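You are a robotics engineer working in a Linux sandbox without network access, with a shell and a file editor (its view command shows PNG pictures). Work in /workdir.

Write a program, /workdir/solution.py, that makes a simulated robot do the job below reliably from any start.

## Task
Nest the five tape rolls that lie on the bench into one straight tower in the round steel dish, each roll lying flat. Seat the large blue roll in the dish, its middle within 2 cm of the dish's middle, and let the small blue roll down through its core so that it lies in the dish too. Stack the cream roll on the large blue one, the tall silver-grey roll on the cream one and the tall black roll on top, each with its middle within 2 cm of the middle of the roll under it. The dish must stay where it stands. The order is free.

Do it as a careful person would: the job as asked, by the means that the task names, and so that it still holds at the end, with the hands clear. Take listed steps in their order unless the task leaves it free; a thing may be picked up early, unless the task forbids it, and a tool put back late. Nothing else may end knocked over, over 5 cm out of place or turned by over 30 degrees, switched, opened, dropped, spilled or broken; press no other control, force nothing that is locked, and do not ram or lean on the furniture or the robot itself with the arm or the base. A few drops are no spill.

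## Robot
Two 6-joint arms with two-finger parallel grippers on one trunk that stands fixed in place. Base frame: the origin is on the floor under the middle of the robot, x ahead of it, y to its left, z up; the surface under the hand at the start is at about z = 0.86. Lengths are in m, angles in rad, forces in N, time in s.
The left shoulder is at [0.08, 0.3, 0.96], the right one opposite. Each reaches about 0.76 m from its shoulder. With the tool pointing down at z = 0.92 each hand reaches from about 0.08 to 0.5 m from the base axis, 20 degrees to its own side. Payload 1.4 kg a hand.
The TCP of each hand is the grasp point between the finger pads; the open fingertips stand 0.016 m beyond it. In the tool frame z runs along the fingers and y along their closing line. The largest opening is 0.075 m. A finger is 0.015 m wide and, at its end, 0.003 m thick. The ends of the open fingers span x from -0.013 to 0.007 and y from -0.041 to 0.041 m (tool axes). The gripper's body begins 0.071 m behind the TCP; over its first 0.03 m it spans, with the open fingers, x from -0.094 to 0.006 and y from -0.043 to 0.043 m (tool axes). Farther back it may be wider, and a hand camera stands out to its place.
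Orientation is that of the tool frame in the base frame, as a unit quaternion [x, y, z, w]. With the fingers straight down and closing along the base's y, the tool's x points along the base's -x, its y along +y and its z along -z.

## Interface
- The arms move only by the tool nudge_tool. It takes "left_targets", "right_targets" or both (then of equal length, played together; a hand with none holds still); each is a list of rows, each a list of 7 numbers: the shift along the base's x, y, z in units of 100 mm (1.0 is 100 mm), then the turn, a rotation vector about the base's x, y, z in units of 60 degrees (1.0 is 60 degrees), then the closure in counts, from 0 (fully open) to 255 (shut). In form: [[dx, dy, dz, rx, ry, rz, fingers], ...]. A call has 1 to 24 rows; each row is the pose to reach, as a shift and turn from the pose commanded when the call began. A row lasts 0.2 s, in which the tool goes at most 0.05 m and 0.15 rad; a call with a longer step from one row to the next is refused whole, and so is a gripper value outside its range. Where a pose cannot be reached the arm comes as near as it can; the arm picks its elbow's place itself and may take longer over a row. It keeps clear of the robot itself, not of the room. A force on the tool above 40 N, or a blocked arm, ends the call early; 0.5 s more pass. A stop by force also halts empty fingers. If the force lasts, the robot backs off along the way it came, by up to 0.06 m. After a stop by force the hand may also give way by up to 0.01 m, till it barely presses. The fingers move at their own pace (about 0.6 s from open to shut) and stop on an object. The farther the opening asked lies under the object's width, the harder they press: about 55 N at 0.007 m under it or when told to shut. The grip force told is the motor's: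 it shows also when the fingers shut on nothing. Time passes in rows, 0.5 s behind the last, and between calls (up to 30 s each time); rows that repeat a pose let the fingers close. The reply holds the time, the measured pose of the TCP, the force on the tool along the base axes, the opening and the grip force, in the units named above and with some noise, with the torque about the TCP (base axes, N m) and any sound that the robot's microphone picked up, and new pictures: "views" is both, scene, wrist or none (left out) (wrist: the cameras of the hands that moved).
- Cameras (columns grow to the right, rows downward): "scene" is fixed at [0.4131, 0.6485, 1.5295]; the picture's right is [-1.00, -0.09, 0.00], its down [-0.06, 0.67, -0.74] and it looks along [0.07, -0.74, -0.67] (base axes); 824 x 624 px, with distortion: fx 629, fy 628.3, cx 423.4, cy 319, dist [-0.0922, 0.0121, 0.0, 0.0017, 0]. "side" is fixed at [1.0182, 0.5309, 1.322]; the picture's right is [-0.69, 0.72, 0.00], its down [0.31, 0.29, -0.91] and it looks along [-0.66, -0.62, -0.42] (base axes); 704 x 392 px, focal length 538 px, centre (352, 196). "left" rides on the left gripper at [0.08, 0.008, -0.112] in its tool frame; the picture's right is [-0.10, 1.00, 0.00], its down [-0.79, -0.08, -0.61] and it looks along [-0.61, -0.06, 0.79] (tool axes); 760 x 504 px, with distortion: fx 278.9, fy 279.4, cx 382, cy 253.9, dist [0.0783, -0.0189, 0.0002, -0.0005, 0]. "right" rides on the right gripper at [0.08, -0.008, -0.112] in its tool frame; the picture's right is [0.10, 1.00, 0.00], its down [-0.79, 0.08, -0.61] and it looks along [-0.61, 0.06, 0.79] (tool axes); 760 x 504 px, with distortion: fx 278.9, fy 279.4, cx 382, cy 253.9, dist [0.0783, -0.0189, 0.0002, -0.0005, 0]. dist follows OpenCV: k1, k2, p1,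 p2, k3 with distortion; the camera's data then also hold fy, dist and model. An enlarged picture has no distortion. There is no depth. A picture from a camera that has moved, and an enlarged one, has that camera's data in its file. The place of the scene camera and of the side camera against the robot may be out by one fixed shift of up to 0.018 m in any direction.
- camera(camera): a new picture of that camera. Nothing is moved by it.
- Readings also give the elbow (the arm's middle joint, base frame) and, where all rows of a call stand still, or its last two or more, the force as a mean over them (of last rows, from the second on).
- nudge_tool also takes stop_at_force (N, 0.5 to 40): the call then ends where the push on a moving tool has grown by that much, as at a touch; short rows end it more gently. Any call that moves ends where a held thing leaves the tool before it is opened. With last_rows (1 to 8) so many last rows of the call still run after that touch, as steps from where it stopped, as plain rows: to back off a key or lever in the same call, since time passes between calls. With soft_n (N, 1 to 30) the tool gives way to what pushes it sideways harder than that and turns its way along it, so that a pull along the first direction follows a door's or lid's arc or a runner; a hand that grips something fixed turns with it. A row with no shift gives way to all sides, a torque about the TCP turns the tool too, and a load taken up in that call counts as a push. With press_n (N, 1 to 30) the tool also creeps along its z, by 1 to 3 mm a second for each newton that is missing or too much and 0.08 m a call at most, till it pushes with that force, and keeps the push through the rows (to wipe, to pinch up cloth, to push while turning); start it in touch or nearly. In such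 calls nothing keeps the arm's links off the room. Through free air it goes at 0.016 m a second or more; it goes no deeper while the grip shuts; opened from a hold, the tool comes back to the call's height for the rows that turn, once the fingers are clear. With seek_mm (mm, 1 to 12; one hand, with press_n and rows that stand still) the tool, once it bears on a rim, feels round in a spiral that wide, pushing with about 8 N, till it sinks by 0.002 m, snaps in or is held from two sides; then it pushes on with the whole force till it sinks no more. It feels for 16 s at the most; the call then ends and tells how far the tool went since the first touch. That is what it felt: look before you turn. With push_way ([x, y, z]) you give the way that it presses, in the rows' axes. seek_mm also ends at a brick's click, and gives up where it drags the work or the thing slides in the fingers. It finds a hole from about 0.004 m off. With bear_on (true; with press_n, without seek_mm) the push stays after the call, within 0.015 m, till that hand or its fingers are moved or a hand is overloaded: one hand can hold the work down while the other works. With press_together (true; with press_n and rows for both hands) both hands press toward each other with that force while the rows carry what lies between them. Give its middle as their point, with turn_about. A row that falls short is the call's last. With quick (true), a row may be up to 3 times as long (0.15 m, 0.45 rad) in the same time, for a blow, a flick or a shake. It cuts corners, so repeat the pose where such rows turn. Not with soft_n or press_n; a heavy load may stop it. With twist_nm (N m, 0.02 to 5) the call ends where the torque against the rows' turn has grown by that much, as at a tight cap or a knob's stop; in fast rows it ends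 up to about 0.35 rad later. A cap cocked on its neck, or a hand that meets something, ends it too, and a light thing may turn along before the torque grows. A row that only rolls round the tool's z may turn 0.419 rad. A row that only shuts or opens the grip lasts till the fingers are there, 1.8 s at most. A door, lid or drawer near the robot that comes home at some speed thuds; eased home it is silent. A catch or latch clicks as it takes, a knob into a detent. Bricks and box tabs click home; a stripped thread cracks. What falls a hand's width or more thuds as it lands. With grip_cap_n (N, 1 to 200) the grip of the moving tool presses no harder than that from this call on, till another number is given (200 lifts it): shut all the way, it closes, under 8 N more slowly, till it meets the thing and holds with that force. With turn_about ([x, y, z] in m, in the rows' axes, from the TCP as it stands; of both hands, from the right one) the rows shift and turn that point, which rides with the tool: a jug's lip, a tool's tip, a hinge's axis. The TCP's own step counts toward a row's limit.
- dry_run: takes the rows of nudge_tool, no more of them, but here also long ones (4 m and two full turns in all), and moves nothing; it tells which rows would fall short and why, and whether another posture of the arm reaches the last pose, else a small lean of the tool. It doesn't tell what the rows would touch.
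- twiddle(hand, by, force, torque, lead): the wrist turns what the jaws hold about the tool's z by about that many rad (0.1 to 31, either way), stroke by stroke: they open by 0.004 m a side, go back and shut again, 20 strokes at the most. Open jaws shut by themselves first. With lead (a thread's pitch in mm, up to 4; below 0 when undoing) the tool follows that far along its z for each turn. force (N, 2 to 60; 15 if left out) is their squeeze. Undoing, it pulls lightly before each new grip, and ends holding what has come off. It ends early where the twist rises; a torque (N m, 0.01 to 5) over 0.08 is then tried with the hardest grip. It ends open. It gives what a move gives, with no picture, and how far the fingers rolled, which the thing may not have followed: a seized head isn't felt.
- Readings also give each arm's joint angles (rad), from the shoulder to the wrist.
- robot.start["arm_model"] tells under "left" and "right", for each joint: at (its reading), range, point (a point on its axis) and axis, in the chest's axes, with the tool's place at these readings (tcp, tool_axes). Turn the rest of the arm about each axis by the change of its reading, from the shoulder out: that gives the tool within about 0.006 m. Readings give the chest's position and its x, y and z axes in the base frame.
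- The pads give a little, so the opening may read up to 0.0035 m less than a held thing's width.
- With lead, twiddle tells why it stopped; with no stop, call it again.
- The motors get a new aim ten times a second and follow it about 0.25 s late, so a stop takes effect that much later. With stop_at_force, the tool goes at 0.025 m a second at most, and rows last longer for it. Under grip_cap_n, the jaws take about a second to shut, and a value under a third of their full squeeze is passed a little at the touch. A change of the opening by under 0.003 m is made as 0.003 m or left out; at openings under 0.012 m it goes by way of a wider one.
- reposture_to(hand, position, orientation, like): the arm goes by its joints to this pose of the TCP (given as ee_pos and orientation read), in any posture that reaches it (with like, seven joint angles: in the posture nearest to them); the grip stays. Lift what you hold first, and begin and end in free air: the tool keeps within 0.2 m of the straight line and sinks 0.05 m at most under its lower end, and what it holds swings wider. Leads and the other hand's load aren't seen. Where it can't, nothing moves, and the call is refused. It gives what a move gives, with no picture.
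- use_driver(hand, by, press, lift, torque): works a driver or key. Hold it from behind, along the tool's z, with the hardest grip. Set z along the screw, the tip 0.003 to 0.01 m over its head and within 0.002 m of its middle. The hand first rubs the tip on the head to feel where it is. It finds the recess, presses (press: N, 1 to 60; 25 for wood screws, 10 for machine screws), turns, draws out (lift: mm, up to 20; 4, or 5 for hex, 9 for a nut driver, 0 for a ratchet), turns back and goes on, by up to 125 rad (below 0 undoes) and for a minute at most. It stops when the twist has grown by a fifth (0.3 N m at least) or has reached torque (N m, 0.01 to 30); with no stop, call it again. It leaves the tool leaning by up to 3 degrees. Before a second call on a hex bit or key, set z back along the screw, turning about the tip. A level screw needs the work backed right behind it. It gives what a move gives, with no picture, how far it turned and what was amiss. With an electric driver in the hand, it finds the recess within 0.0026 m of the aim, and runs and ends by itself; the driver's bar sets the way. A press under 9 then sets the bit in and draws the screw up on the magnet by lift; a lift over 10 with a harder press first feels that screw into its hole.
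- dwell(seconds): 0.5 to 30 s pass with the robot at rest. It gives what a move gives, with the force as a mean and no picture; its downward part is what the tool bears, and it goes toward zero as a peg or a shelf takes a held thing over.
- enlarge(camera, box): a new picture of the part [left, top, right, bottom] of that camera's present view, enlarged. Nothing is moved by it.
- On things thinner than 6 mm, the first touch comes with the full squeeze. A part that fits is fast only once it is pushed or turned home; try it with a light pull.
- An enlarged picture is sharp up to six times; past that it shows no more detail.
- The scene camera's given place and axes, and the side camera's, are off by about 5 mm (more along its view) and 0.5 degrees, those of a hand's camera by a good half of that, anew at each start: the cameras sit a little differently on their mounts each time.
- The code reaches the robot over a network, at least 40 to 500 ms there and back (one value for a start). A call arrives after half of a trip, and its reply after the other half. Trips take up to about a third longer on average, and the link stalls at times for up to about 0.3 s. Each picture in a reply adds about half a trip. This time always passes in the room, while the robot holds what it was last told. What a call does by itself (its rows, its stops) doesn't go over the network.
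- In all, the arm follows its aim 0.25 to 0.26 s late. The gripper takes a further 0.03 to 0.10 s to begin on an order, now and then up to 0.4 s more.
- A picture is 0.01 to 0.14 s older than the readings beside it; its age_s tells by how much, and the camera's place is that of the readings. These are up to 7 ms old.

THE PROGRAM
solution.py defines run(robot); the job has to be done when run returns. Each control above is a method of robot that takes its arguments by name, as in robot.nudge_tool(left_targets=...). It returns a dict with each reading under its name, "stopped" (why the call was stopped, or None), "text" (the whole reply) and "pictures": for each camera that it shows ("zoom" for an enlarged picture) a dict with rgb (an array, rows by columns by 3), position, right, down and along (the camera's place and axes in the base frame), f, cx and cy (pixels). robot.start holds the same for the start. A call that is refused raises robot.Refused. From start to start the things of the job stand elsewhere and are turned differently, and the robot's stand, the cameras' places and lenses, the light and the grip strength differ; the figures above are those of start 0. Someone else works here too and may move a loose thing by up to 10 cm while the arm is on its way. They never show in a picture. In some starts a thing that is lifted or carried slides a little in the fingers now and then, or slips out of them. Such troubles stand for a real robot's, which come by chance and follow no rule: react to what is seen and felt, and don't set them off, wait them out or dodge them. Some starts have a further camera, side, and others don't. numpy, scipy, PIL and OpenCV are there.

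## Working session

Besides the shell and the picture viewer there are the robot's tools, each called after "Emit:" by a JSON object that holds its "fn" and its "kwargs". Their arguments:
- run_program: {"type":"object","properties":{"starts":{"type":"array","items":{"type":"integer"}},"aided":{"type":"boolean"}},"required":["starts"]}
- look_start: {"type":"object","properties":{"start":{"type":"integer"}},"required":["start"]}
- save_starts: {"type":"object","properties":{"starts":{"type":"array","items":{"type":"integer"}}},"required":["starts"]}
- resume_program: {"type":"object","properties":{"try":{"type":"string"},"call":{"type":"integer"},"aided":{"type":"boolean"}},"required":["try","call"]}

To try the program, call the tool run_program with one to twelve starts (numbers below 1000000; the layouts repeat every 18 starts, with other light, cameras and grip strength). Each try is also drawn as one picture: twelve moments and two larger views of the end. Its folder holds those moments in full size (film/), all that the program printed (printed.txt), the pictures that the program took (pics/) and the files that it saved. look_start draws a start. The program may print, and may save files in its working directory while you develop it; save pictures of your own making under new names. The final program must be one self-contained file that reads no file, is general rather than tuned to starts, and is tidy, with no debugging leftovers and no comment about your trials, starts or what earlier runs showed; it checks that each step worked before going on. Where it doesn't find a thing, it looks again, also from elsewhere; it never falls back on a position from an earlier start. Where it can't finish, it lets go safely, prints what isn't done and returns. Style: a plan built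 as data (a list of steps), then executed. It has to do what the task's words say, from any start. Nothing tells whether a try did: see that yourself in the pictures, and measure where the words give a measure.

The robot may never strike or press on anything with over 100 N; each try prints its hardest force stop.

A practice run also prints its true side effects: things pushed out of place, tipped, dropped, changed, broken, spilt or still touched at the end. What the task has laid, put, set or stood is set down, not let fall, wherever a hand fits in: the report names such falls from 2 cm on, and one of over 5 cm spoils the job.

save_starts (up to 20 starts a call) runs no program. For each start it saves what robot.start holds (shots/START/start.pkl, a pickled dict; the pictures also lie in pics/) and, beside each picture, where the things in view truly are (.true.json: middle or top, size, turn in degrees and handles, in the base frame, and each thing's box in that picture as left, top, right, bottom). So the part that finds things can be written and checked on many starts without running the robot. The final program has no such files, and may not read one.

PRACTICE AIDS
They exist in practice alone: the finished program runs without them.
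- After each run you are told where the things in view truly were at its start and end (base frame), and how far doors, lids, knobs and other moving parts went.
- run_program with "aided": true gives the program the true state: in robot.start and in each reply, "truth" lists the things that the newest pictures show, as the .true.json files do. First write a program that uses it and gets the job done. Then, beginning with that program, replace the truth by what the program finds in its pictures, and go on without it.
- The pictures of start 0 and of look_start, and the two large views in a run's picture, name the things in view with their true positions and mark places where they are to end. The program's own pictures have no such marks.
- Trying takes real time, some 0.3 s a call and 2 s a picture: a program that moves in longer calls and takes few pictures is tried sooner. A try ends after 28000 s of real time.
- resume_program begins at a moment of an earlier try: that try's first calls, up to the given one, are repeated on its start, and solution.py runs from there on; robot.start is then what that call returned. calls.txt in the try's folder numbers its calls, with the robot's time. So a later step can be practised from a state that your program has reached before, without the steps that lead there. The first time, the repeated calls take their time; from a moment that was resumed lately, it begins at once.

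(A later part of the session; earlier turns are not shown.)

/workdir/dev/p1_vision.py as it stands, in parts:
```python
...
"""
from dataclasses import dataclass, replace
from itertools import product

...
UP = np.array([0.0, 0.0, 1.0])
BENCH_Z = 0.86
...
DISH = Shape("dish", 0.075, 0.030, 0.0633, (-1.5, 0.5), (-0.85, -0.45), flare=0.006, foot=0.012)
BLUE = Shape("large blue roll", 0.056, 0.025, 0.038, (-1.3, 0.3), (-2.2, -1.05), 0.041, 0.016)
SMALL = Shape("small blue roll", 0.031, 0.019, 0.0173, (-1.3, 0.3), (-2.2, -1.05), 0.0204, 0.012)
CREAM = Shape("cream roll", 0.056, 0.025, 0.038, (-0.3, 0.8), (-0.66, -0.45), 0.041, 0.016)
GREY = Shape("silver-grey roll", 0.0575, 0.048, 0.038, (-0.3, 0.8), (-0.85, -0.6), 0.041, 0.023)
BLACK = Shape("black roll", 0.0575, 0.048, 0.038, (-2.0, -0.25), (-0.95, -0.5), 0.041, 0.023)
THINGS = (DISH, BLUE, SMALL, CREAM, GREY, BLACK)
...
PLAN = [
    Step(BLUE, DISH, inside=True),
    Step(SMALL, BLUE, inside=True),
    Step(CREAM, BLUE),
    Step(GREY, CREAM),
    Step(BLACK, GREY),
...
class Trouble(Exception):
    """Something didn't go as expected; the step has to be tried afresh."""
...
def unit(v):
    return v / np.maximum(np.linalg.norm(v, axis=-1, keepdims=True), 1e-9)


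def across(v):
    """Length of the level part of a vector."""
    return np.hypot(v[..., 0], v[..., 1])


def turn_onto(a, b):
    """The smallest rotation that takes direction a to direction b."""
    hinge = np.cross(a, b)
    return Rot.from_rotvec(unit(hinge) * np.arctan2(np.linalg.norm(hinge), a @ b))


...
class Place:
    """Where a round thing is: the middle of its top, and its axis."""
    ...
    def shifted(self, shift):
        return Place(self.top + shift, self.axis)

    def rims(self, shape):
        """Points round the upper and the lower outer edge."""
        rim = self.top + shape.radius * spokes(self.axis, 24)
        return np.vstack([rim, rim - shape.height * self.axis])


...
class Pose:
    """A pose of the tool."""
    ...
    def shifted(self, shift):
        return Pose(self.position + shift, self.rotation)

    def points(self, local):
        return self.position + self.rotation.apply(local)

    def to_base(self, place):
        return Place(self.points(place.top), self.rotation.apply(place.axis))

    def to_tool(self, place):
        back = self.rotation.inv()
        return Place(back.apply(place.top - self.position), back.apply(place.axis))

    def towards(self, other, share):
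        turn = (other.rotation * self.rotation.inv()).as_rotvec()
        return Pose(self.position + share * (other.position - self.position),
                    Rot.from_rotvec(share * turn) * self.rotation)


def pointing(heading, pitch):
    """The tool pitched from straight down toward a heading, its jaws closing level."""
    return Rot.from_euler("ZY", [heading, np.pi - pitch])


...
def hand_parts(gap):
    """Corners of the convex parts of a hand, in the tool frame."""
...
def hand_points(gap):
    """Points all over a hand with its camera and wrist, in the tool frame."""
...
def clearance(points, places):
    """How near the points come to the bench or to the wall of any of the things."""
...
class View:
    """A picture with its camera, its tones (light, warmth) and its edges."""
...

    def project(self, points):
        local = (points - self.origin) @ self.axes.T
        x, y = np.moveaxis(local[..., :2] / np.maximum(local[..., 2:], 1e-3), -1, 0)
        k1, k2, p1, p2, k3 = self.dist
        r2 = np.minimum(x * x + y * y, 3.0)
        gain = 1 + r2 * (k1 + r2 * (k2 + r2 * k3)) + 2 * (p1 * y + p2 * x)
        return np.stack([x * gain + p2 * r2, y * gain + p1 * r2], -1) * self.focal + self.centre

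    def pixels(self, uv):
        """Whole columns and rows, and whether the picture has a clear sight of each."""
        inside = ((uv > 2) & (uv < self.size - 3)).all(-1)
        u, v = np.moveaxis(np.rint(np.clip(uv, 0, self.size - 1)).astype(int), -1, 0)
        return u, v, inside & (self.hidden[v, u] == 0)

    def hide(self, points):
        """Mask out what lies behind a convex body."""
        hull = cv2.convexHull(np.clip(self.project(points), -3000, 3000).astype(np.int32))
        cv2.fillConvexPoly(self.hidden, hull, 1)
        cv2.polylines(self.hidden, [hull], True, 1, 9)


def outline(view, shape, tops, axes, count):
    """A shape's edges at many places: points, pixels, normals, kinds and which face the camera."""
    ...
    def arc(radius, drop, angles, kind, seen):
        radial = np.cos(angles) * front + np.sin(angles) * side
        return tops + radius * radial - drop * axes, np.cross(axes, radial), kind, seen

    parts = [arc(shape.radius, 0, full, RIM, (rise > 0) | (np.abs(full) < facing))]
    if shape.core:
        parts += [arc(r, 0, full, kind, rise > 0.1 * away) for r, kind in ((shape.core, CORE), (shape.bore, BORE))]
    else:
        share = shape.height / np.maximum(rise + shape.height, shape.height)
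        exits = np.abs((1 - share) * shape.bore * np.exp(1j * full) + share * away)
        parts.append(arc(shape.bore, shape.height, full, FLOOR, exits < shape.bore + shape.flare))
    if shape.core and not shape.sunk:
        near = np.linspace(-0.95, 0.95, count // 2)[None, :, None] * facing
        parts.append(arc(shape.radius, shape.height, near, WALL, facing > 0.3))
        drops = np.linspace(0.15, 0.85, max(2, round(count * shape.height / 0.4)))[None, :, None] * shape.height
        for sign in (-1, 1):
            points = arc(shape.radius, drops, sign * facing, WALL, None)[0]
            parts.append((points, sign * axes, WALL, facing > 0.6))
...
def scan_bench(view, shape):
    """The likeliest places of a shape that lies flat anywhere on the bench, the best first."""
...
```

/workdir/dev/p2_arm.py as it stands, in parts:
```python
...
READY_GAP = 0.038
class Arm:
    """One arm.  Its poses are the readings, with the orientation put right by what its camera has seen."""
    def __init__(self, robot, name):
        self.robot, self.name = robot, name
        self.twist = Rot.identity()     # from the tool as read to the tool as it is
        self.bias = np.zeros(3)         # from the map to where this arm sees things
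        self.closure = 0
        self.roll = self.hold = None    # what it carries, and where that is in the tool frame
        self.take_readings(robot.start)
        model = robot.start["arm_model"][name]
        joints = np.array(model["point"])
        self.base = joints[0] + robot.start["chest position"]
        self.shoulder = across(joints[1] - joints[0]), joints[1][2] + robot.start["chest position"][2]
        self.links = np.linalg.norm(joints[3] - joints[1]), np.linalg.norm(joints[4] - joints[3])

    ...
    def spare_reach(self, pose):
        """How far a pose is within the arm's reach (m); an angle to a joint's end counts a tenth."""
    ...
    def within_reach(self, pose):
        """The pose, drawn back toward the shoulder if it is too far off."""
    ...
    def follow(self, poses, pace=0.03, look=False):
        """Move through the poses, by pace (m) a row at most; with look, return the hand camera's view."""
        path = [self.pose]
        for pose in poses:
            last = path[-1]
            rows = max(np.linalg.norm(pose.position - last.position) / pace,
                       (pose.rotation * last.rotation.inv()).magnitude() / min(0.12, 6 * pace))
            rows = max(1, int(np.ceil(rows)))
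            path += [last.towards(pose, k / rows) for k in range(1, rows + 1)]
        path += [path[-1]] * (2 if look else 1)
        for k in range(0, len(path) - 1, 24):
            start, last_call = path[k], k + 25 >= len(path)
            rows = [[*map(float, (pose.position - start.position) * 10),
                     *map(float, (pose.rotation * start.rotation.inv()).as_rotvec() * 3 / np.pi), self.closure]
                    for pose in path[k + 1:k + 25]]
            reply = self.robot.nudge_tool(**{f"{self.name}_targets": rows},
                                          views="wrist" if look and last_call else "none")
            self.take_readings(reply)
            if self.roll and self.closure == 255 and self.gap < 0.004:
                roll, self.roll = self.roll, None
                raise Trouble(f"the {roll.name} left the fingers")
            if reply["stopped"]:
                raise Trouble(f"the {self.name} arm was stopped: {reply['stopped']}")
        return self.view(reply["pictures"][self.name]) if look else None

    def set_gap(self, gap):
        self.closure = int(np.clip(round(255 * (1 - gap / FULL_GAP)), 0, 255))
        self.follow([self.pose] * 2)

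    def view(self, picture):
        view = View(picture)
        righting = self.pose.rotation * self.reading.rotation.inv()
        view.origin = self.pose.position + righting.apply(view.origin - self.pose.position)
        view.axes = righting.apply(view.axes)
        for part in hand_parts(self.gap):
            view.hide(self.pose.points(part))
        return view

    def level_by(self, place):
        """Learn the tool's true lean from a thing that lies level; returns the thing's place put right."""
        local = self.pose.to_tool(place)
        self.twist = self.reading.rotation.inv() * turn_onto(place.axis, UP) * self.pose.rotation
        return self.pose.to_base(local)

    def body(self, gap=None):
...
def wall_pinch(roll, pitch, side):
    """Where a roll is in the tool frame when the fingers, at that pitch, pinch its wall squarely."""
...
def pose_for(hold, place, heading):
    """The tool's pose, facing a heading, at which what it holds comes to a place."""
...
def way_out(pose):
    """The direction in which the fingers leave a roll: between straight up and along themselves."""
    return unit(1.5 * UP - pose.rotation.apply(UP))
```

```bash
cd /workdir; cat > dev/p3_job.py <<'E'


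# --------------------------------------------------------------------- the job

PITCHES = np.radians(np.arange(20, 66, 5))
TURNS = np.radians(np.arange(-45, 46, 15))
ATTEMPTS = 14


def lying_at(shape, point):
    """The place of a thing that lies flat on the bench under a point."""
    return Place(np.r_[point[:2], BENCH_Z + shape.foot + shape.height], UP)


def seat(step, base):
    """Where a step's roll belongs, its base being at that place."""
    return Place(base.top + (step.roll.height - step.inside * step.base.height) * UP, UP)


def headroom(points, places):
    """How far the points have to rise to pass over the bench and the things on it."""
    need = BENCH_Z + 0.03 - points[:, 2].min()
    for shape, place in places.items():
        over = across(points - place.top) < shape.radius + 0.03
        if over.any():
            need = max(need, place.rims(shape)[:, 2].max() + 0.022 - points[over, 2].min())
    return need


class Job:
    """The map of the things, and the moves that work through the plan."""

    def __init__(self, robot):
        self.robot = robot
        self.arms = [Arm(robot, "left"), Arm(robot, "right")]
        self.cameras = [name for name in ("scene", "side") if name in robot.start["pictures"]]
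        self.places = {}    # where each thing lies; a carried roll isn't in it
        self.spots = []     # places on the bench where a roll has lain, so that nothing else does

    # ------------------------------------------------------------ what is known

    def seen_by(self, arm, *but):
        return {shape: place.shifted(arm.bias) for shape, place in self.places.items() if shape not in but}

    def seated(self, step):
        if step.roll not in self.places or step.base not in self.places:
            return False
        place = self.places[step.roll]
        miss = place.top - seat(step, self.places[step.base]).top
        return across(miss) < 0.014 and abs(miss[2]) < 0.005 and place.tilt < 0.08

    def resting_on(self, shape):
        """The rolls that lie on top of a thing, the highest first."""
        under = self.places[shape]
        above = [roll for roll, place in self.places.items() if roll is not DISH
                 and across(place.top - under.top) < shape.radius + roll.radius - 0.015
                 and place.top[2] > under.top[2] + 0.01]
        return sorted(above, key=lambda roll: -self.places[roll].top[2])

    def as_shown(self, shape, place):
        """The shape without the edges that the dish, or what is in the dish, hides."""
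        if shape is DISH:
            inside = [p for roll, p in self.places.items() if roll is not DISH]
        else:
            inside = [place] if place.top[2] - shape.height < BENCH_Z + DISH.foot + DISH.height - 0.015 else []
        dish = self.places.get(DISH)
        return replace(shape, sunk=dish is not None and any(across(p.top - dish.top) < 0.04 for p in inside))

    # ------------------------------------------------------ the fixed cameras

    def survey(self):
        """Find all that isn't covered: in the fixed cameras, and what they miss with the hand cameras."""
        last = self.places
        self.places = {shape: place for shape, place in last.items() if self.resting_on(shape)}
        for camera in self.cameras:
            if len(self.places) < len(THINGS):
                self.search_camera(camera, last)
        for arm, bearing in product(self.arms, (0.7, 0.1, -0.3)):
            if len(self.places) < len(THINGS):
                self.search_hand(arm, bearing)
        for shape in THINGS:
            if shape not in self.places and shape in last:
                print(f"The {shape.name} is not in sight.")

    def search_camera(self, camera, last):
        whole = View(self.robot.camera(camera=camera)["pictures"][camera])
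        for shape, fit in assign(whole, [s for s in THINGS if s not in self.places]):
            place = self.close_up(camera, whole, shape, fit.place)
            if place:
                sight = place.top - whole.origin
                self.note_on_bench(shape, whole.origin + sight * (lying_at(shape, sight).top - whole.origin)[2] / sight[2])

    def close_up(self, camera, whole, shape, place):
        corners = whole.project(place.rims(shape))
        middle, half = (corners.min(0) + corners.max(0)) / 2, whole.size / 8
        middle = np.clip(middle, half, whole.size - half)
        reply = self.robot.enlarge(camera=camera, box=[int(v) for v in np.r_[middle - half, middle + half]])
        fit = locate(View(reply["pictures"]["zoom"], 2, whole.bench), shape, place, 0.012, 0.02, 500)
        return fit.place if fit.sure else None

    def note_on_bench(self, shape, point):
        self.places[shape] = lying_at(shape, point)
        if shape is not DISH:
            self.spots.append(point)

    def search_hand(self, arm, bearing):
        pass

    # --------------------------------------------------------- the hand cameras

    def sight(self, arm, view, shape, expected, spread, lean):
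        """Where the hand camera shows a thing, or None."""
        others = self.seen_by(arm, shape, DISH)
        if arm.roll not in (None, shape):
            others[arm.roll] = arm.pose.to_base(arm.hold)
        farthest = across(expected.top - view.origin) + 0.04
        view = view.without([place.rims(roll) for roll, place in others.items()
                             if place.top[2] > expected.top[2] + 0.008 and across(place.top - view.origin) < farthest])
        fit = locate(view, self.as_shown(shape, expected.shifted(-arm.bias)), expected, spread, lean)
        return fit.place if fit.sure else None

    def sight_lying(self, arm, view, shape, spread, lean):
        """Find a thing of the map afresh; one that lies level also shows how the tool leans."""
        known = self.places[shape]
        place = self.sight(arm, view, shape, known.shifted(arm.bias), spread, lean)
        if place is None:
            raise Trouble(f"the {shape.name} isn't where it was")
        return Place(arm.level_by(place, view).top, UP) if known.tilt < 0.01 else place

    def sight_load(self, arm, view, spread):
        """Find the carried roll afresh, as it may have moved in the fingers."""
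        expected = arm.pose.to_base(arm.hold)
        place = (self.sight(arm, view, arm.roll, expected, spread, 10 * spread)
                 or self.sight(arm, view, arm.roll, expected, 0.025, 0.5))
        if place is None:
            raise Trouble(f"the {arm.roll.name} can't be made out in the fingers")
        arm.hold = arm.pose.to_tool(place)

    def take_bearings(self, arm):
        """Learn how this arm's readings stand to the map, from a look at the top of the tower."""
        shape = (self.resting_on(DISH) + [DISH])[0]
        top = self.places[shape].top
        heading = arm.heading(top)
        back = 0.09 * unit((top - arm.base) * [1, 1, 0])
        pose = arm.within_reach(Pose(top - back + 0.06 * UP, pointing(heading, 0.45)))
        view = self.travel(arm, pose, look=True)
        arm.bias = self.sight_lying(arm, view, shape, 0.035, 0.1).top - top
        arm.oriented = True

    # ----------------------------------------------------------------- planning

    def approach(self, arm, hold, place, obstacles):
        """How much there is to spare (m) when a hold is taken at a place, and the best heading for it."""
        hand, options = hand_points(READY_GAP), []
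        for turn in TURNS:
            heading = arm.heading(place.top) + turn
            pose = pose_for(hold, place, heading)
            reach = min(arm.spare_reach(pose.shifted(shift)) for shift in (0, 0.015 * UP, 0.035 * way_out(pose)))
            room = clearance(pose.points(hand), obstacles)
            options.append((min(reach, room, 0.016) - 0.004 * turn ** 2, heading))
        return max(options)

    def choose_hold(self, roll, goal, arms):
        """The arm, and the hold on a roll, that serve best both where it lies and at its goal."""
        options = []
        for arm, pitch, side in product(arms, PITCHES, (-1, 1)):
            hold = wall_pinch(roll, pitch, side)
            spare = [self.approach(arm, hold, place.shifted(arm.bias), self.obstacles(arm, roll, place))[0]
                     for place in (self.places[roll], goal)]
            options.append((min(spare) + 0.1 * max(spare) - 0.012 * abs(pitch - 0.5), min(spare), arm, hold))
        _, spare, arm, hold = max(options, key=lambda option: option[0])
        if spare < -0.012:
            raise Trouble(f"no hand can take the {roll.name} to its place")
        return arm, hold

    def obstacles(self, arm, roll, place):
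        """The things that a hand has to keep clear of, apart from those that a roll lies right on or in."""
        nest = [shape for shape, other in self.places.items() if across(other.top - place.top) < 0.015]
        return self.seen_by(arm, roll, *nest)

    # ------------------------------------------------------------------- moving

    def travel(self, arm, goal, look=False):
        """Go to a pose, no higher over the things on the way than it takes to clear them."""
        start, body, places = arm.pose, arm.body(), self.seen_by(arm)
        count = 2 + int(across(goal.position - start.position) / 0.02)
        poses = [start.towards(goal, share) for share in np.linspace(0, 1, count)]
        heights = np.array([pose.position[2] + headroom(pose.points(body), places) for pose in poses])
        heights[[0, -1]] = np.maximum(heights[[0, -1]], [start.position[2], goal.position[2]])
        ramps = heights - 0.02 * np.abs(np.subtract.outer(range(count), range(count)))
        heights = ramps.max(1)
        heights = np.minimum(np.maximum.accumulate(heights), np.maximum.accumulate(heights[::-1])[::-1])
        path = [arm.within_reach(pose.shifted((z - pose.position[2]) * UP)) for pose, z in zip(poses, heights)]
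        if heights[0] > start.position[2] + 0.005:
            arm.follow(path[:1])
        return arm.follow(path[1:] + [arm.within_reach(goal)], look=look)

    def park(self, arm):
        rest = Pose(arm.base * [1, 1, 0] + [0.19, 0, BENCH_Z + 0.11], pointing(0, 0.2))
        if across(rest.position - arm.pose.position) > 0.02:
            self.travel(arm, rest)

    def pick(self, arm, roll, hold):
        """Close in on a roll by sight, pinch its wall and lift it."""
        place = self.seen_by(arm)[roll]
        heading = self.approach(arm, hold, place, self.obstacles(arm, roll, self.places[roll]))[1]
        arm.set_gap(READY_GAP)
        pose = pose_for(hold, place, heading)
        view = self.travel(arm, pose.shifted(0.06 * way_out(pose)), look=True)
        place = self.sight_lying(arm, view, roll, 0.03, 0.08)
        for distance, slack in ((0.03, 0.005), (0.0, 0.003)):
            for _ in range(4):
                self.places[roll] = place.shifted(-arm.bias)
                pose = pose_for(hold, place, heading)
                view = arm.follow([arm.within_reach(pose.shifted(distance * way_out(pose)))], pace=0.012, look=True)
                place = self.sight_lying(arm, view, roll, 0.008, 0.04)
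                miss = pose_for(hold, place, heading).position + distance * way_out(pose) - arm.pose.position
                if np.abs(miss).max() < slack:
                    break
        if np.abs(miss).max() > 0.007:
            raise Trouble(f"the fingers don't get round the wall of the {roll.name}")
        arm.set_gap(0)
        if abs(arm.gap - (roll.radius - roll.bore)) > 0.006:
            raise Trouble(f"the fingers missed the wall of the {roll.name}")
        arm.roll, arm.hold = roll, arm.pose.to_tool(place)
        del self.places[roll]
        view = arm.follow([arm.within_reach(arm.pose.shifted(0.04 * UP))], pace=0.012, look=True)
        self.sight_load(arm, view, 0.008)

    def lower(self, arm, pose):
        """Go down to a pose, and on until the load stands on something."""
        arm.follow([pose], pace=0.006)
        for _ in range(8):
            before = arm.pose
            view = arm.follow([before.shifted(-0.004 * UP)], look=True)
            if before.position[2] - arm.pose.position[2] < 0.0015:
                break
        return view

    def release(self, arm, play):
        """Open the fingers by some play and draw them out of the roll; returns the view from there."""
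        roll, arm.roll = arm.roll, None
        self.places[roll] = arm.pose.to_base(arm.hold).shifted(-arm.bias)
        arm.set_gap(roll.radius - roll.bore + play)
        return self.withdraw(arm)

    def withdraw(self, arm):
        pose = arm.pose
        return arm.follow([arm.within_reach(pose.shifted(0.055 * way_out(pose)))], pace=0.008, look=True)

    def steer(self, arm, step, heading, height, slack):
        """Bring the carried roll to a height over its seat, by sight of both; returns the seat."""
        for _ in range(5):
            pose = pose_for(arm.hold, self.aim(arm, step).shifted(height * UP), heading)
            self.sight_both(arm, arm.follow([arm.within_reach(pose)], pace=0.012, look=True), step.base, 0.008)
            miss = self.aim(arm, step).top + height * UP - arm.pose.to_base(arm.hold).top
            if across(miss) < slack and abs(miss[2]) < 0.006:
                break

    def aim(self, arm, step):
        """The roll's seat; inside something, a little to one side, to leave room for the outer finger."""
        aside = unit(arm.pose.rotation.apply(arm.hold.top * [0, 1, 0]) * [1, 1, 0])
        return seat(step, self.seen_by(arm)[step.base]).shifted(0.003 * step.inside * aside)

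    def sight_both(self, arm, view, base, spread):
        self.sight_load(arm, view, 0.005)
        arm.bias = self.sight_lying(arm, view, base, spread, 0.04).top - self.places[base].top

    def put(self, arm, step):
        """Carry the roll over its base, let it down onto its seat, let go, and see how it lies."""
        roll, goal = step.roll, self.aim(arm, step)
        heading = self.approach(arm, arm.hold, goal, self.obstacles(arm, roll, goal.shifted(-arm.bias)))[1]
        entry = step.base.height * step.inside
        view = self.travel(arm, pose_for(arm.hold, goal.shifted((entry + 0.035) * UP), heading), look=True)
        self.sight_both(arm, view, step.base, 0.025)
        for _ in range(3):
            self.steer(arm, step, heading, entry + 0.012, 0.0018 if step.inside else 0.003)
            view = self.lower(arm, pose_for(arm.hold, self.aim(arm, step), heading))
            self.sight_load(arm, view, 0.005)
            miss = arm.pose.to_base(arm.hold).top - self.aim(arm, step).top
            if miss[2] < 0.005 and across(miss) < 0.01:
                break
        else:
            raise Trouble(f"the {roll.name} doesn't go down onto its seat")
        view = self.release(arm, 0.008 if step.inside else 0.014)
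        self.places[roll] = self.sight_lying(arm, view, roll, 0.012, 0.06).shifted(-arm.bias)
        if not self.seated(step):
            raise Trouble(f"the {roll.name} doesn't sit right")

    def carry_out(self, step):
        goal = seat(step, self.places[step.base])
        arm, hold = self.choose_hold(step.roll, goal, self.arms)
        for other in self.arms:
            if other is not arm:
                self.park(other)
        if not arm.oriented:
            self.take_bearings(arm)
            arm, hold = self.choose_hold(step.roll, goal, [arm])
        self.pick(arm, step.roll, hold)
        self.put(arm, step)

    def execute(self, plan):
        for arm in self.arms:
            arm.follow([arm.pose.shifted(0.09 * UP)])
            self.park(arm)
        self.survey()
        for step in plan:
            self.carry_out(step)
        for arm in self.arms:
            self.park(arm)


def run(robot):
    Job(robot).execute(PLAN)
E
python3 - <<'E'
import re
p='/workdir/dev/p1_vision.py'; s=open(p).read()
s=s.replace('''from dataclasses import dataclass, replace
''','''from copy import copy
from dataclasses import dataclass, replace
''')
s=s.replace('''    def hide(self, points):
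        """Mask out what lies behind a convex body."""
        hull = cv2.convexHull(np.clip(self.project(points), -3000, 3000).astype(np.int32))
        cv2.fillConvexPoly(self.hidden, hull, 1)
        cv2.polylines(self.hidden, [hull], True, 1, 9)
''','''    def without(self, bodies):
        """The view with what lies behind some convex bodies masked out."""
        view = copy(self)
        view.hidden = self.hidden.copy()
        for corners in bodies:
            hull = cv2.convexHull(np.clip(self.project(corners), -3000, 3000).astype(np.int32))
            cv2.fillConvexPoly(view.hidden, hull, 1)
            cv2.polylines(view.hidden, [hull], True, 1, 9)
        return view
''')
s=s.replace('''    else:
        share = shape.height''','''    elif not shape.sunk:
        share = shape.height''')
s+='''

def assign(view, shapes):
    """Share out the likely places on the bench among the shapes, so that no two overlap."""
    def merit(choice):
        found = [(shape, fit) for shape, fit in zip(shapes, choice) if fit]
        clash = any(across(f.place.top - g.place.top) < a.radius + b.radius - 0.02
                    for (a, f), (b, g) in combinations(found, 2))
        return -1 if clash else sum(fit.merit - 1 for _, fit in found)

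    best = max(product(*(scan_bench(view, shape)[:3] + [None] for shape in shapes)), key=merit)
    return [(shape, fit) for shape, fit in zip(shapes, best) if fit]
'''
s=s.replace('from itertools import product','from itertools import combinations, product')
open(p,'w').write(s)
p='/workdir/dev/p2_arm.py'; s=open(p).read()
s=s.replace('''        for part in hand_parts(self.gap):
            view.hide(self.pose.points(part))
        return view
''','''        return view.without([self.pose.points(part) for part in hand_parts(self.gap)])
''')
s=s.replace('''    def level_by(self, place):
        """Learn the tool's true lean from a thing that lies level; returns the thing's place put right."""
        local = self.pose.to_tool(place)
        self.twist = self.reading.rotation.inv() * turn_onto(place.axis, UP) * self.pose.rotation
        return self.pose.to_base(local)
''','''    def level_by(self, place, view):
        """Learn the tool's true lean from a thing that lies level; puts the view and the thing's place right."""
        local, righting = self.pose.to_tool(place), turn_onto(place.axis, UP)
        self.twist = self.reading.rotation.inv() * righting * self.pose.rotation
        view.turn(righting, self.pose.position)
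        return self.pose.to_base(local)
''')
s=s.replace('''        righting = self.pose.rotation * self.reading.rotation.inv()
        view.origin = self.pose.position + righting.apply(view.origin - self.pose.position)
        view.axes = righting.apply(view.axes)
''','''        view.turn(self.pose.rotation * self.reading.rotation.inv(), self.pose.position)
''')
s=s.replace('''        self.closure = 0
''','''        self.oriented = False           # whether it has learnt these two
        self.closure = 0
''')
open(p,'w').write(s)
p='/workdir/dev/p1_vision.py'; s=open(p).read()
s=s.replace('''    def project(self, points):''','''    def turn(self, rotation, pivot):
        self.origin, self.axes = pivot + rotation.apply(self.origin - pivot), rotation.apply(self.axes)

    def project(self, points):''')
open(p,'w').write(s)
E
cat > dev/p4_debug.py <<'E'


# ======================= DEBUG WRAPPER (not in the final file) =======================
import pickle as _pk, time as _tm, traceback as _tb, os as _os
np.set_printoptions(suppress=True, precision=1, linewidth=220)
_ORDER = [BLUE, DISH, SMALL, CREAM, GREY, BLACK]
_D = dict(truth={}, n=0, calls=0, t=0.0)
_LOGF = []
def _log(*a):
    _LOGF.append('%3d %6.1f ' % (_D['calls'], _D['t']) + ' '.join(str(x) for x in a))
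def _mm(v): return np.round(np.array(v) * 1000, 1)
def _key(shape): return shape.name.split()[0][:5]
class _Proxy:
    def __init__(s, robot):
        s._r = robot; s.start = robot.start; s.Refused = robot.Refused; s._note(robot.start)
    def _note(s, r):
        _D['t'] = r.get('t', _D['t'])
        for t in r.get('truth') or []:
            sz = t.get('size', [0, 0, 0]); nm = t['name']
            if nm in ('masking tape', 'screw dish', 'insulating tape', 'duct tape'):
                _D.setdefault('seen', []).append(t)
        if r.get('truth'):
            _D['truth'] = [t for t in r['truth'] if t['name'] in ('masking tape', 'screw dish', 'insulating tape', 'duct tape')]
    def __getattr__(s, k):
        f = getattr(s._r, k)
        def call(**kw):
            r = f(**kw); _D['calls'] += 1; s._note(r)
            for h in ('left', 'right'):
                if h + '_targets' in kw:
                    row = kw[h + '_targets'][-1]; p = np.array(r[h + '_ee_pos'])
                    moved = p - _D.get(h, np.array(s.start[h + '_ee_pos']))
                    notes = [l for l in r['text'].split('\n') if not l.startswith(('left_', 'right_', 'chest', 't:')) and 'allow a turn' not in l and 'picture' not in l.lower()]
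                    _log('  move', h[0], len(kw[h + '_targets']), 'ask', _mm(np.array(row[:3]) / 10), 'got', _mm(moved), 'at', _mm(p), 'F', r[h + '_force'], 'gap %.1f/%d' % (r[h + '_finger_gap'] * 1000, row[6]), r['stopped'] or '', ' '.join(notes)[:200])
                    _D[h] = p
            return r
        return call
def _true_of(shape, near):
    nm = {'large': 'masking tape', 'cream': 'masking tape', 'dish': 'screw dish', 'small': 'insulating tape'}.get(_key(shape), 'duct tape')
    c = [t for t in _D['truth'] if t['name'] == nm] if _D['truth'] else []
    if not c: return None
    tops = [np.array(t['centre']) + [0, 0, (shape.height + shape.foot) / 2] for t in c]
    k = int(np.argmin([np.linalg.norm(p - near) for p in tops]))
    return tops[k], c[k]['tilt']
_locate, _Vinit = locate, View.__init__
def _vinit(self, picture, shrink=1, bench=None):
    _Vinit(self, picture, shrink, bench); self._rgb = cv2.resize(picture['rgb'], tuple(int(v) for v in self.size), interpolation=cv2.INTER_AREA)
View.__init__ = _vinit
def locate(view, shape, expected, spread, lean, *a, **k):
    t0 = _tm.process_time(); fit = _locate(view, shape, expected, spread, lean, *a, **k); _D['n'] += 1
    tr = _true_of(shape, fit.place.top)
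    _log('  fit#%d' % _D['n'], _key(shape) + ('*' if shape.sunk else ''), 'e%.2f c%.2f s%.2f' % (fit.edges, fit.colour, fit.shown), 'OK' if fit.sure else 'NO', 'spr', _mm(spread), 'd', _mm(fit.place.top - expected.top), 'ax', np.degrees(fit.place.axis[:2]),
         ('vs true %s true %s tilt %s' % (_mm(fit.place.top - tr[0]), _mm(tr[0]), tr[1])) if tr else '', '%.1fs' % (_tm.process_time() - t0))
    im = view._rgb[:, :, ::-1].copy(); im[view.hidden > 0] = im[view.hidden > 0] // 2 + np.uint8([0, 0, 20])
    _, uv, _, _, seen = (x[0] for x in outline(view, shape, fit.place.top[None], fit.place.axis[None], 64))
    for u in uv[seen & view.pixels(uv)[2]]: cv2.circle(im, (int(round(u[0])), int(round(u[1]))), 1, (0, 255, 0) if fit.sure else (0, 0, 255), -1)
    _os.makedirs('fits', exist_ok=True); cv2.imwrite('fits/%03d.jpg' % _D['n'], im, [1, 88])
    v = copy(view); v.edge_gaps = v.tone = None
    _pk.dump(dict(rgb=cv2.imencode('.png', view._rgb)[1], hidden=cv2.imencode('.png', view.hidden)[1], origin=view.origin, axes=view.axes, focal=view.focal, centre=view.centre, dist=view.dist, bench=view.bench,
                  shape=shape.name, sunk=shape.sunk, expected=(expected.top, expected.axis), spread=spread, lean=lean, fit=(fit.place.top, fit.place.axis, fit.edges, fit.colour, fit.shown), true=tr), open('fits/%03d.pkl' % _D['n'], 'wb')) if _SAVE else None
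    return fit
_SAVE = True
def _wrap(cls, name):
    f = getattr(cls, name)
    def g(self, *a, **k):
        _log(name.upper(), *[(_key(x) if isinstance(x, Shape) else _key(x.roll) if isinstance(x, Step) else x.name if isinstance(x, Arm) else round(float(x), 4) if isinstance(x, float) else '') for x in a])
        r = f(self, *a, **k)
        if name == 'choose_hold': _log('   ->', r[0].name, 'pitch %.0f' % np.degrees(np.arccos(-r[1].axis[2])), 'hold', _mm(r[1].top))
        if name == 'take_bearings': _log('   -> bias', _mm(a[0].bias), 'twist', np.degrees(a[0].twist.as_rotvec()))
        if name == 'sight_load': _log('   -> hold', _mm(a[0].hold.top), np.degrees(a[0].hold.axis))
        if name == 'survey': _log('   ->', {_key(s): _mm(p.top).tolist() for s, p in self.places.items()})
        return r
    setattr(cls, name, g)
for _n in ('survey', 'take_bearings', 'choose_hold', 'pick', 'put', 'steer', 'lower', 'release', 'park', 'sight_load', 'recover', 'put_down', 'search_hand', 'search_camera', 'check_tower'):
    if hasattr(Job, _n): _wrap(Job, _n)
_Tinit = Trouble.__init__
def _tinit(self, *a): _Tinit(self, *a); _log('TROUBLE', *a)
Trouble.__init__ = _tinit
_run = run
def run(robot):
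    try:
        _run(_Proxy(robot))
    except Exception:
        _log(_tb.format_exc()); print(_tb.format_exc()[-700:])
    open('log.txt', 'w').write('\n'.join(_LOGF) + '\n')
E
cat > dev/build.sh <<'E'
#!/bin/bash
cd /workdir
if [ "$1" = final ]; then cat dev/p1_vision.py dev/p2_arm.py dev/p3_job.py > solution.py
else cat dev/p1_vision.py dev/p2_arm.py dev/p3_job.py dev/p4_debug.py > solution.py; fi
python3 -c "import ast;ast.parse(open('solution.py').read())"; wc -l solution.py
E
chmod +x dev/build.sh; dev/build.sh
cat > dev/t_plan.py <<'E'
exec(open('dev/p1_vision.py').read()+open('dev/p2_arm.py').read()+open('dev/p3_job.py').read())
import pickle,json,time,types
order=[BLUE,DISH,SMALL,CREAM,GREY,BLACK]
for s in range(18):
    d=pickle.load(open(f'shots/{s}/start.pkl','rb')); T=json.load(open(f'shots/{s}/pics/000_scene.true.json'))['things']
    j=Job(types.SimpleNamespace(start=d)); j.places={sh:lying_at(sh,np.array(t['centre'])) for sh,t in zip(order,T)}
    line='%2d'%s; t0=time.time()
    for st in PLAN:
        goal=seat(st,j.places[st.base]); arm,hold=j.choose_hold(st.roll,goal,j.arms)
        r=[j.approach(arm,hold,p,j.obstacles(arm,st.roll,p)) for p in (j.places[st.roll],goal)]
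        line+=' | %s %2.0f %+d %3.0f(%+3.0f) %3.0f(%+3.0f)'%(arm.name[0],np.degrees(np.arccos(-hold.axis[2])),np.sign(hold.top[1]),r[0][0]*1e3,np.degrees(r[0][1]-arm.heading(j.places[st.roll].top)),r[1][0]*1e3,np.degrees(r[1][1]-arm.heading(goal.top)))
        j.places[st.roll]=goal
    print(line,'%.1f'%(time.time()-t0))
E
python3 dev/t_plan.py
```

```text
958 solution.py
 0 | r 35 -1   9( +0)  16(+15) | r 35 -1   7( +0)  16( +0) | l 30 -1   9( +0)  16( +0) | l 30 -1  16( +0)  16( +0) | r 50 -1  16( +0)  16( +0) 1.8
 1 | l 30 -1   9( +0)  16( +0) | l 45 +1   7( +0)  16( +0) | l 30 -1   9( +0)  16( +0) | l 30 -1  16( +0)  16( +0) | r 60 -1  14( +0)  16(+15) 1.8
 2 | l 30 +1   9(-15)  16( +0) | r 35 -1   7(+15)  16( +0) | l 30 -1   9( +0)  16( +0) | l 30 -1  16( +0)  16(+15) | r 50 -1  16( +0)  16( +0) 1.8
 3 | r 40 -1   9( +0)  16(+15) | r 40 -1   7( +0)  16(+15) | l 30 -1   9( +0)  16( +0) | l 40 -1  16( +0)  16( +0) | r 55 -1  16( +0)  16( +0) 1.8
 4 | r 30 -1   9( +0)  16( +0) | r 30 -1   7( +0)  16( +0) | l 30 -1   9( +0)  16( +0) | l 30 -1  16( +0)  16( +0) | r 35 -1  16( +0)  16( +0) 2.1
 5 | r 30 -1   9( +0)  16(+15) | r 35 -1   7( +0)  16( +0) | l 30 +1   9( +0)  16( +0) | l 35 -1  16( +0)  16( +0) | r 45 -1  16( +0)  16( +0) 1.7
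 6 | l 30 -1   9(+15)  16( +0) | l 30 -1   7( +0)  16( +0) | l 30 -1   9( +0)  16( +0) | l 30 -1  16( +0)  16( +0) | r 55 -1  16( +0)  16( +0) 1.8
 7 | r 30 -1   9( +0)  16( +0) | r 30 -1   7( +0)  16( +0) | l 30 -1   9( +0)  16( +0) | l 35 -1  16( +0)  16( +0) | r 40 -1  16(+15)  16( +0) 1.8
 8 | r 30 -1   9( +0)  16( +0) | r 30 -1   7( +0)  16( +0) | l 30 +1   9( +0)  16( +0) | l 30 -1  16( +0)  15(+15) | r 40 -1  16( +0)  16( +0) 1.6
 9 | r 30 +1   9( +0)  16( +0) | r 30 -1   7( +0)  16( +0) | l 30 +1   9( +0)  16( +0) | l 30 -1  16( +0)  16( +0) | r 40 -1  16( +0)  16( +0) 1.8
10 | l 40 -1   9(+15)  16( +0) | r 45 -1   7( +0)  16( +0) | l 30 -1   9( +0)  16( +0) | l 30 -1  16( +0)  16( +0) | r 60 -1  14( +0)  16( +0) 1.9
11 | r 30 -1   9( +0)  16( +0) | r 35 -1   7( +0)  16( +0) | l 35 -1   9( +0)  16( +0) | l 40 -1  16( +0)  16( +0) | r 35 -1  16( +0)  16(+15) 1.9
12 | r 30 -1   9( +0)  16( +0) | r 30 -1   7( +0)  16( +0) | l 30 -1   9( +0)  16( +0) | l 30 -1  16( +0)  16( +0) | r 35 -1  16( +0)  16( +0) 1.9
13 | r 30 -1   9( +0)  16( +0) | r 30 -1   7( +0)  16( +0) | l 30 +1   9( +0)  16( +0) | l 30 -1  16( +0)  16( +0) | r 35 -1  16( +0)  16( +0) 2.0
14 | l 45 -1   9( +0)  16( +0) | r 45 -1   7( +0)  16( +0) | l 30 -1   9( +0)  16( +0) | l 40 -1  16( +0)  16( +0) | r 55 -1  16( +0)  15(+15) 1.9
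15 | r 30 +1   9( +0)  16( +0) | r 45 +1   7( +0)  16( +0) | l 30 +1   9( +0)  16( +0) | l 30 -1  16( +0)  16( +0) | r 45 -1  16( +0)  16( +0) 1.9
16 | r 30 -1   9( +0)  16( +0) | l 30 -1   7( +0)  16( +0) | l 30 +1   9( +0)  16( +0) | l 30 -1  16( +0)  16( +0) | r 35 -1  16( +0)  16( +0) 1.8
17 | r 30 -1   9( +0)  16( +0) | r 35 -1   7( +0)  16( +0) | l 30 -1   9( +0)  16( +0) | l 30 -1  16( +0)  16( +0) | r 35 -1  16( +0)  16(+15) 2.0
```

Emit:
{"fn": "run_program", "kwargs": {"starts": [0], "aided": true}}

```text
start 0: the program ran to its end; ended at 127 s after 53 calls; force stops 0; side effects: masking tape is still touched; picture: runs/005_start0/film.png
truly, at the start (base frame, m): masking tape middle [0.469, -0.22, 0.872], turned -84.0 degrees; screw dish middle [0.529, 0.066, 0.881], turned -74.0 degrees; insulating tape middle [0.649, -0.248, 0.869], turned -144.0 degrees; masking tape middle [0.466, 0.264, 0.872], turned -89.0 degrees; duct tape middle [0.61, 0.28, 0.884], turned -90.0 degrees; duct tape middle [0.542, -0.375, 0.884], turned -81.0 degrees; 3 x 10 mm flange screw middle [0.735, -0.173, 0.863], turned 41.0 degrees; push rivet middle [0.724, -0.144, 0.863], turned -37.0 degrees; wire basket middle [0.535, 0.59, 0.897], turned -90.0 degrees; drip tray middle [0.535, 0.59, 0.868], turned -90.0 degrees; 3 x 6 mm countersunk screw middle [0.698, -0.073, 0.862], turned 124.0 degrees; 3 x 8 mm tapping screw middle [0.706, -0.075, 0.862], turned -160.0 degrees; 3 x 6 mm tapping screw middle [0.703, -0.066, 0.862], turned -22.0 degrees; 3.5 x 10 mm tapping screw middle [0.717, -0.079, 0.862], turned 167.0 degrees; universal joint middle [0.756, -0.141, 0.867], turned 86.0 degrees; 3 x 8 mm tapping screw middle [0.702, -0.048, 0.862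], turned 169.0 degrees
truly, at the end (base frame, m): masking tape middle [0.528, 0.067, 0.886], turned -55.0 degrees; screw dish middle [0.529, 0.066, 0.881], turned -74.0 degrees; insulating tape middle [0.531, 0.064, 0.883], turned -104.0 degrees; masking tape middle [0.526, 0.064, 0.923], turned -113.0 degrees; duct tape middle [0.61, 0.28, 0.884], turned -90.0 degrees; duct tape middle [0.542, -0.375, 0.884], turned -81.0 degrees; drive pulley middle [0.7, 0.135, 0.867], turned -90.0 degrees; stripped tape transport middle [0.715, 0.05, 0.868], turned -87.0 degrees; brass gear middle [0.73, 0.19, 0.866], turned -90.0 degrees; nylon pinion middle [0.76, 0.125, 0.866], turned -90.0 degrees; catch block middle [0.733, -0.052, 0.864], turned -74.0 degrees; channel bracket middle [0.759, -0.031, 0.864], turned -81.0 degrees; sponge middle [0.71, 0.33, 0.876]; catch block middle [0.764, -0.067, 0.864], turned 70.0 degrees; 5 x 6 mm washer screw middle [0.753, -0.108, 0.865], turned -167.0 degrees; 4.5 x 6 mm washer screw middle [0.747, -0.117, 0.866], turned -127.0 degrees
truly, parts that move: joint cross turns from -40 (shut) to 40 (open) degrees: -30.9 at the start, -30.9 to -30.9 on the way, -30.9 at the end; joint yoke turns from -40 (shut) to 40 (open) degrees: 2.2 at the start, 2.2 to 2.2 on the way, 2.2 at the end; bath start key slides from 0 (shut) to 2 (open) mm: -0 at the start, -0 to -0 on the way, -0 at the end; bath timer turns from -45 (shut) to 45 (open) degrees: 0 at the start, 0 to 0 on the way, 0 at the end
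^^^^^^^^^^^^^^^^^^^^^^^^
  File "solution.py", line 940, in g
    r = f(self, *a, **k)
  File "solution.py", line 815, in steer
    self.sight_both(arm, arm.follow([arm.within_reach(pose)], pace=0.012, look=True), step.base, 0.008)
    ~~~~~~~~~~~~~~~^^^^^^^^^^^^^^^^^^^^^^^^^^^^^^^^^^^^^^^^^^^^^^^^^^^^^^^^^^^^^^^^^^^^^^^^^^^^^^^^^^^^
  File "solution.py", line 827, in sight_both
    arm.bias = self.sight_lying(arm, view, base, spread, 0.04).top - self.places[base].top
               ~~~~~~~~~~~~~~~~^^^^^^^^^^^^^^^^^^^^^^^^^^^^^^^
  File "solution.py", line 687, in sight_lying
    raise Trouble(f"the {shape.name} isn't where it was")
<run_path>.Trouble: the large blue roll isn't where it was
```

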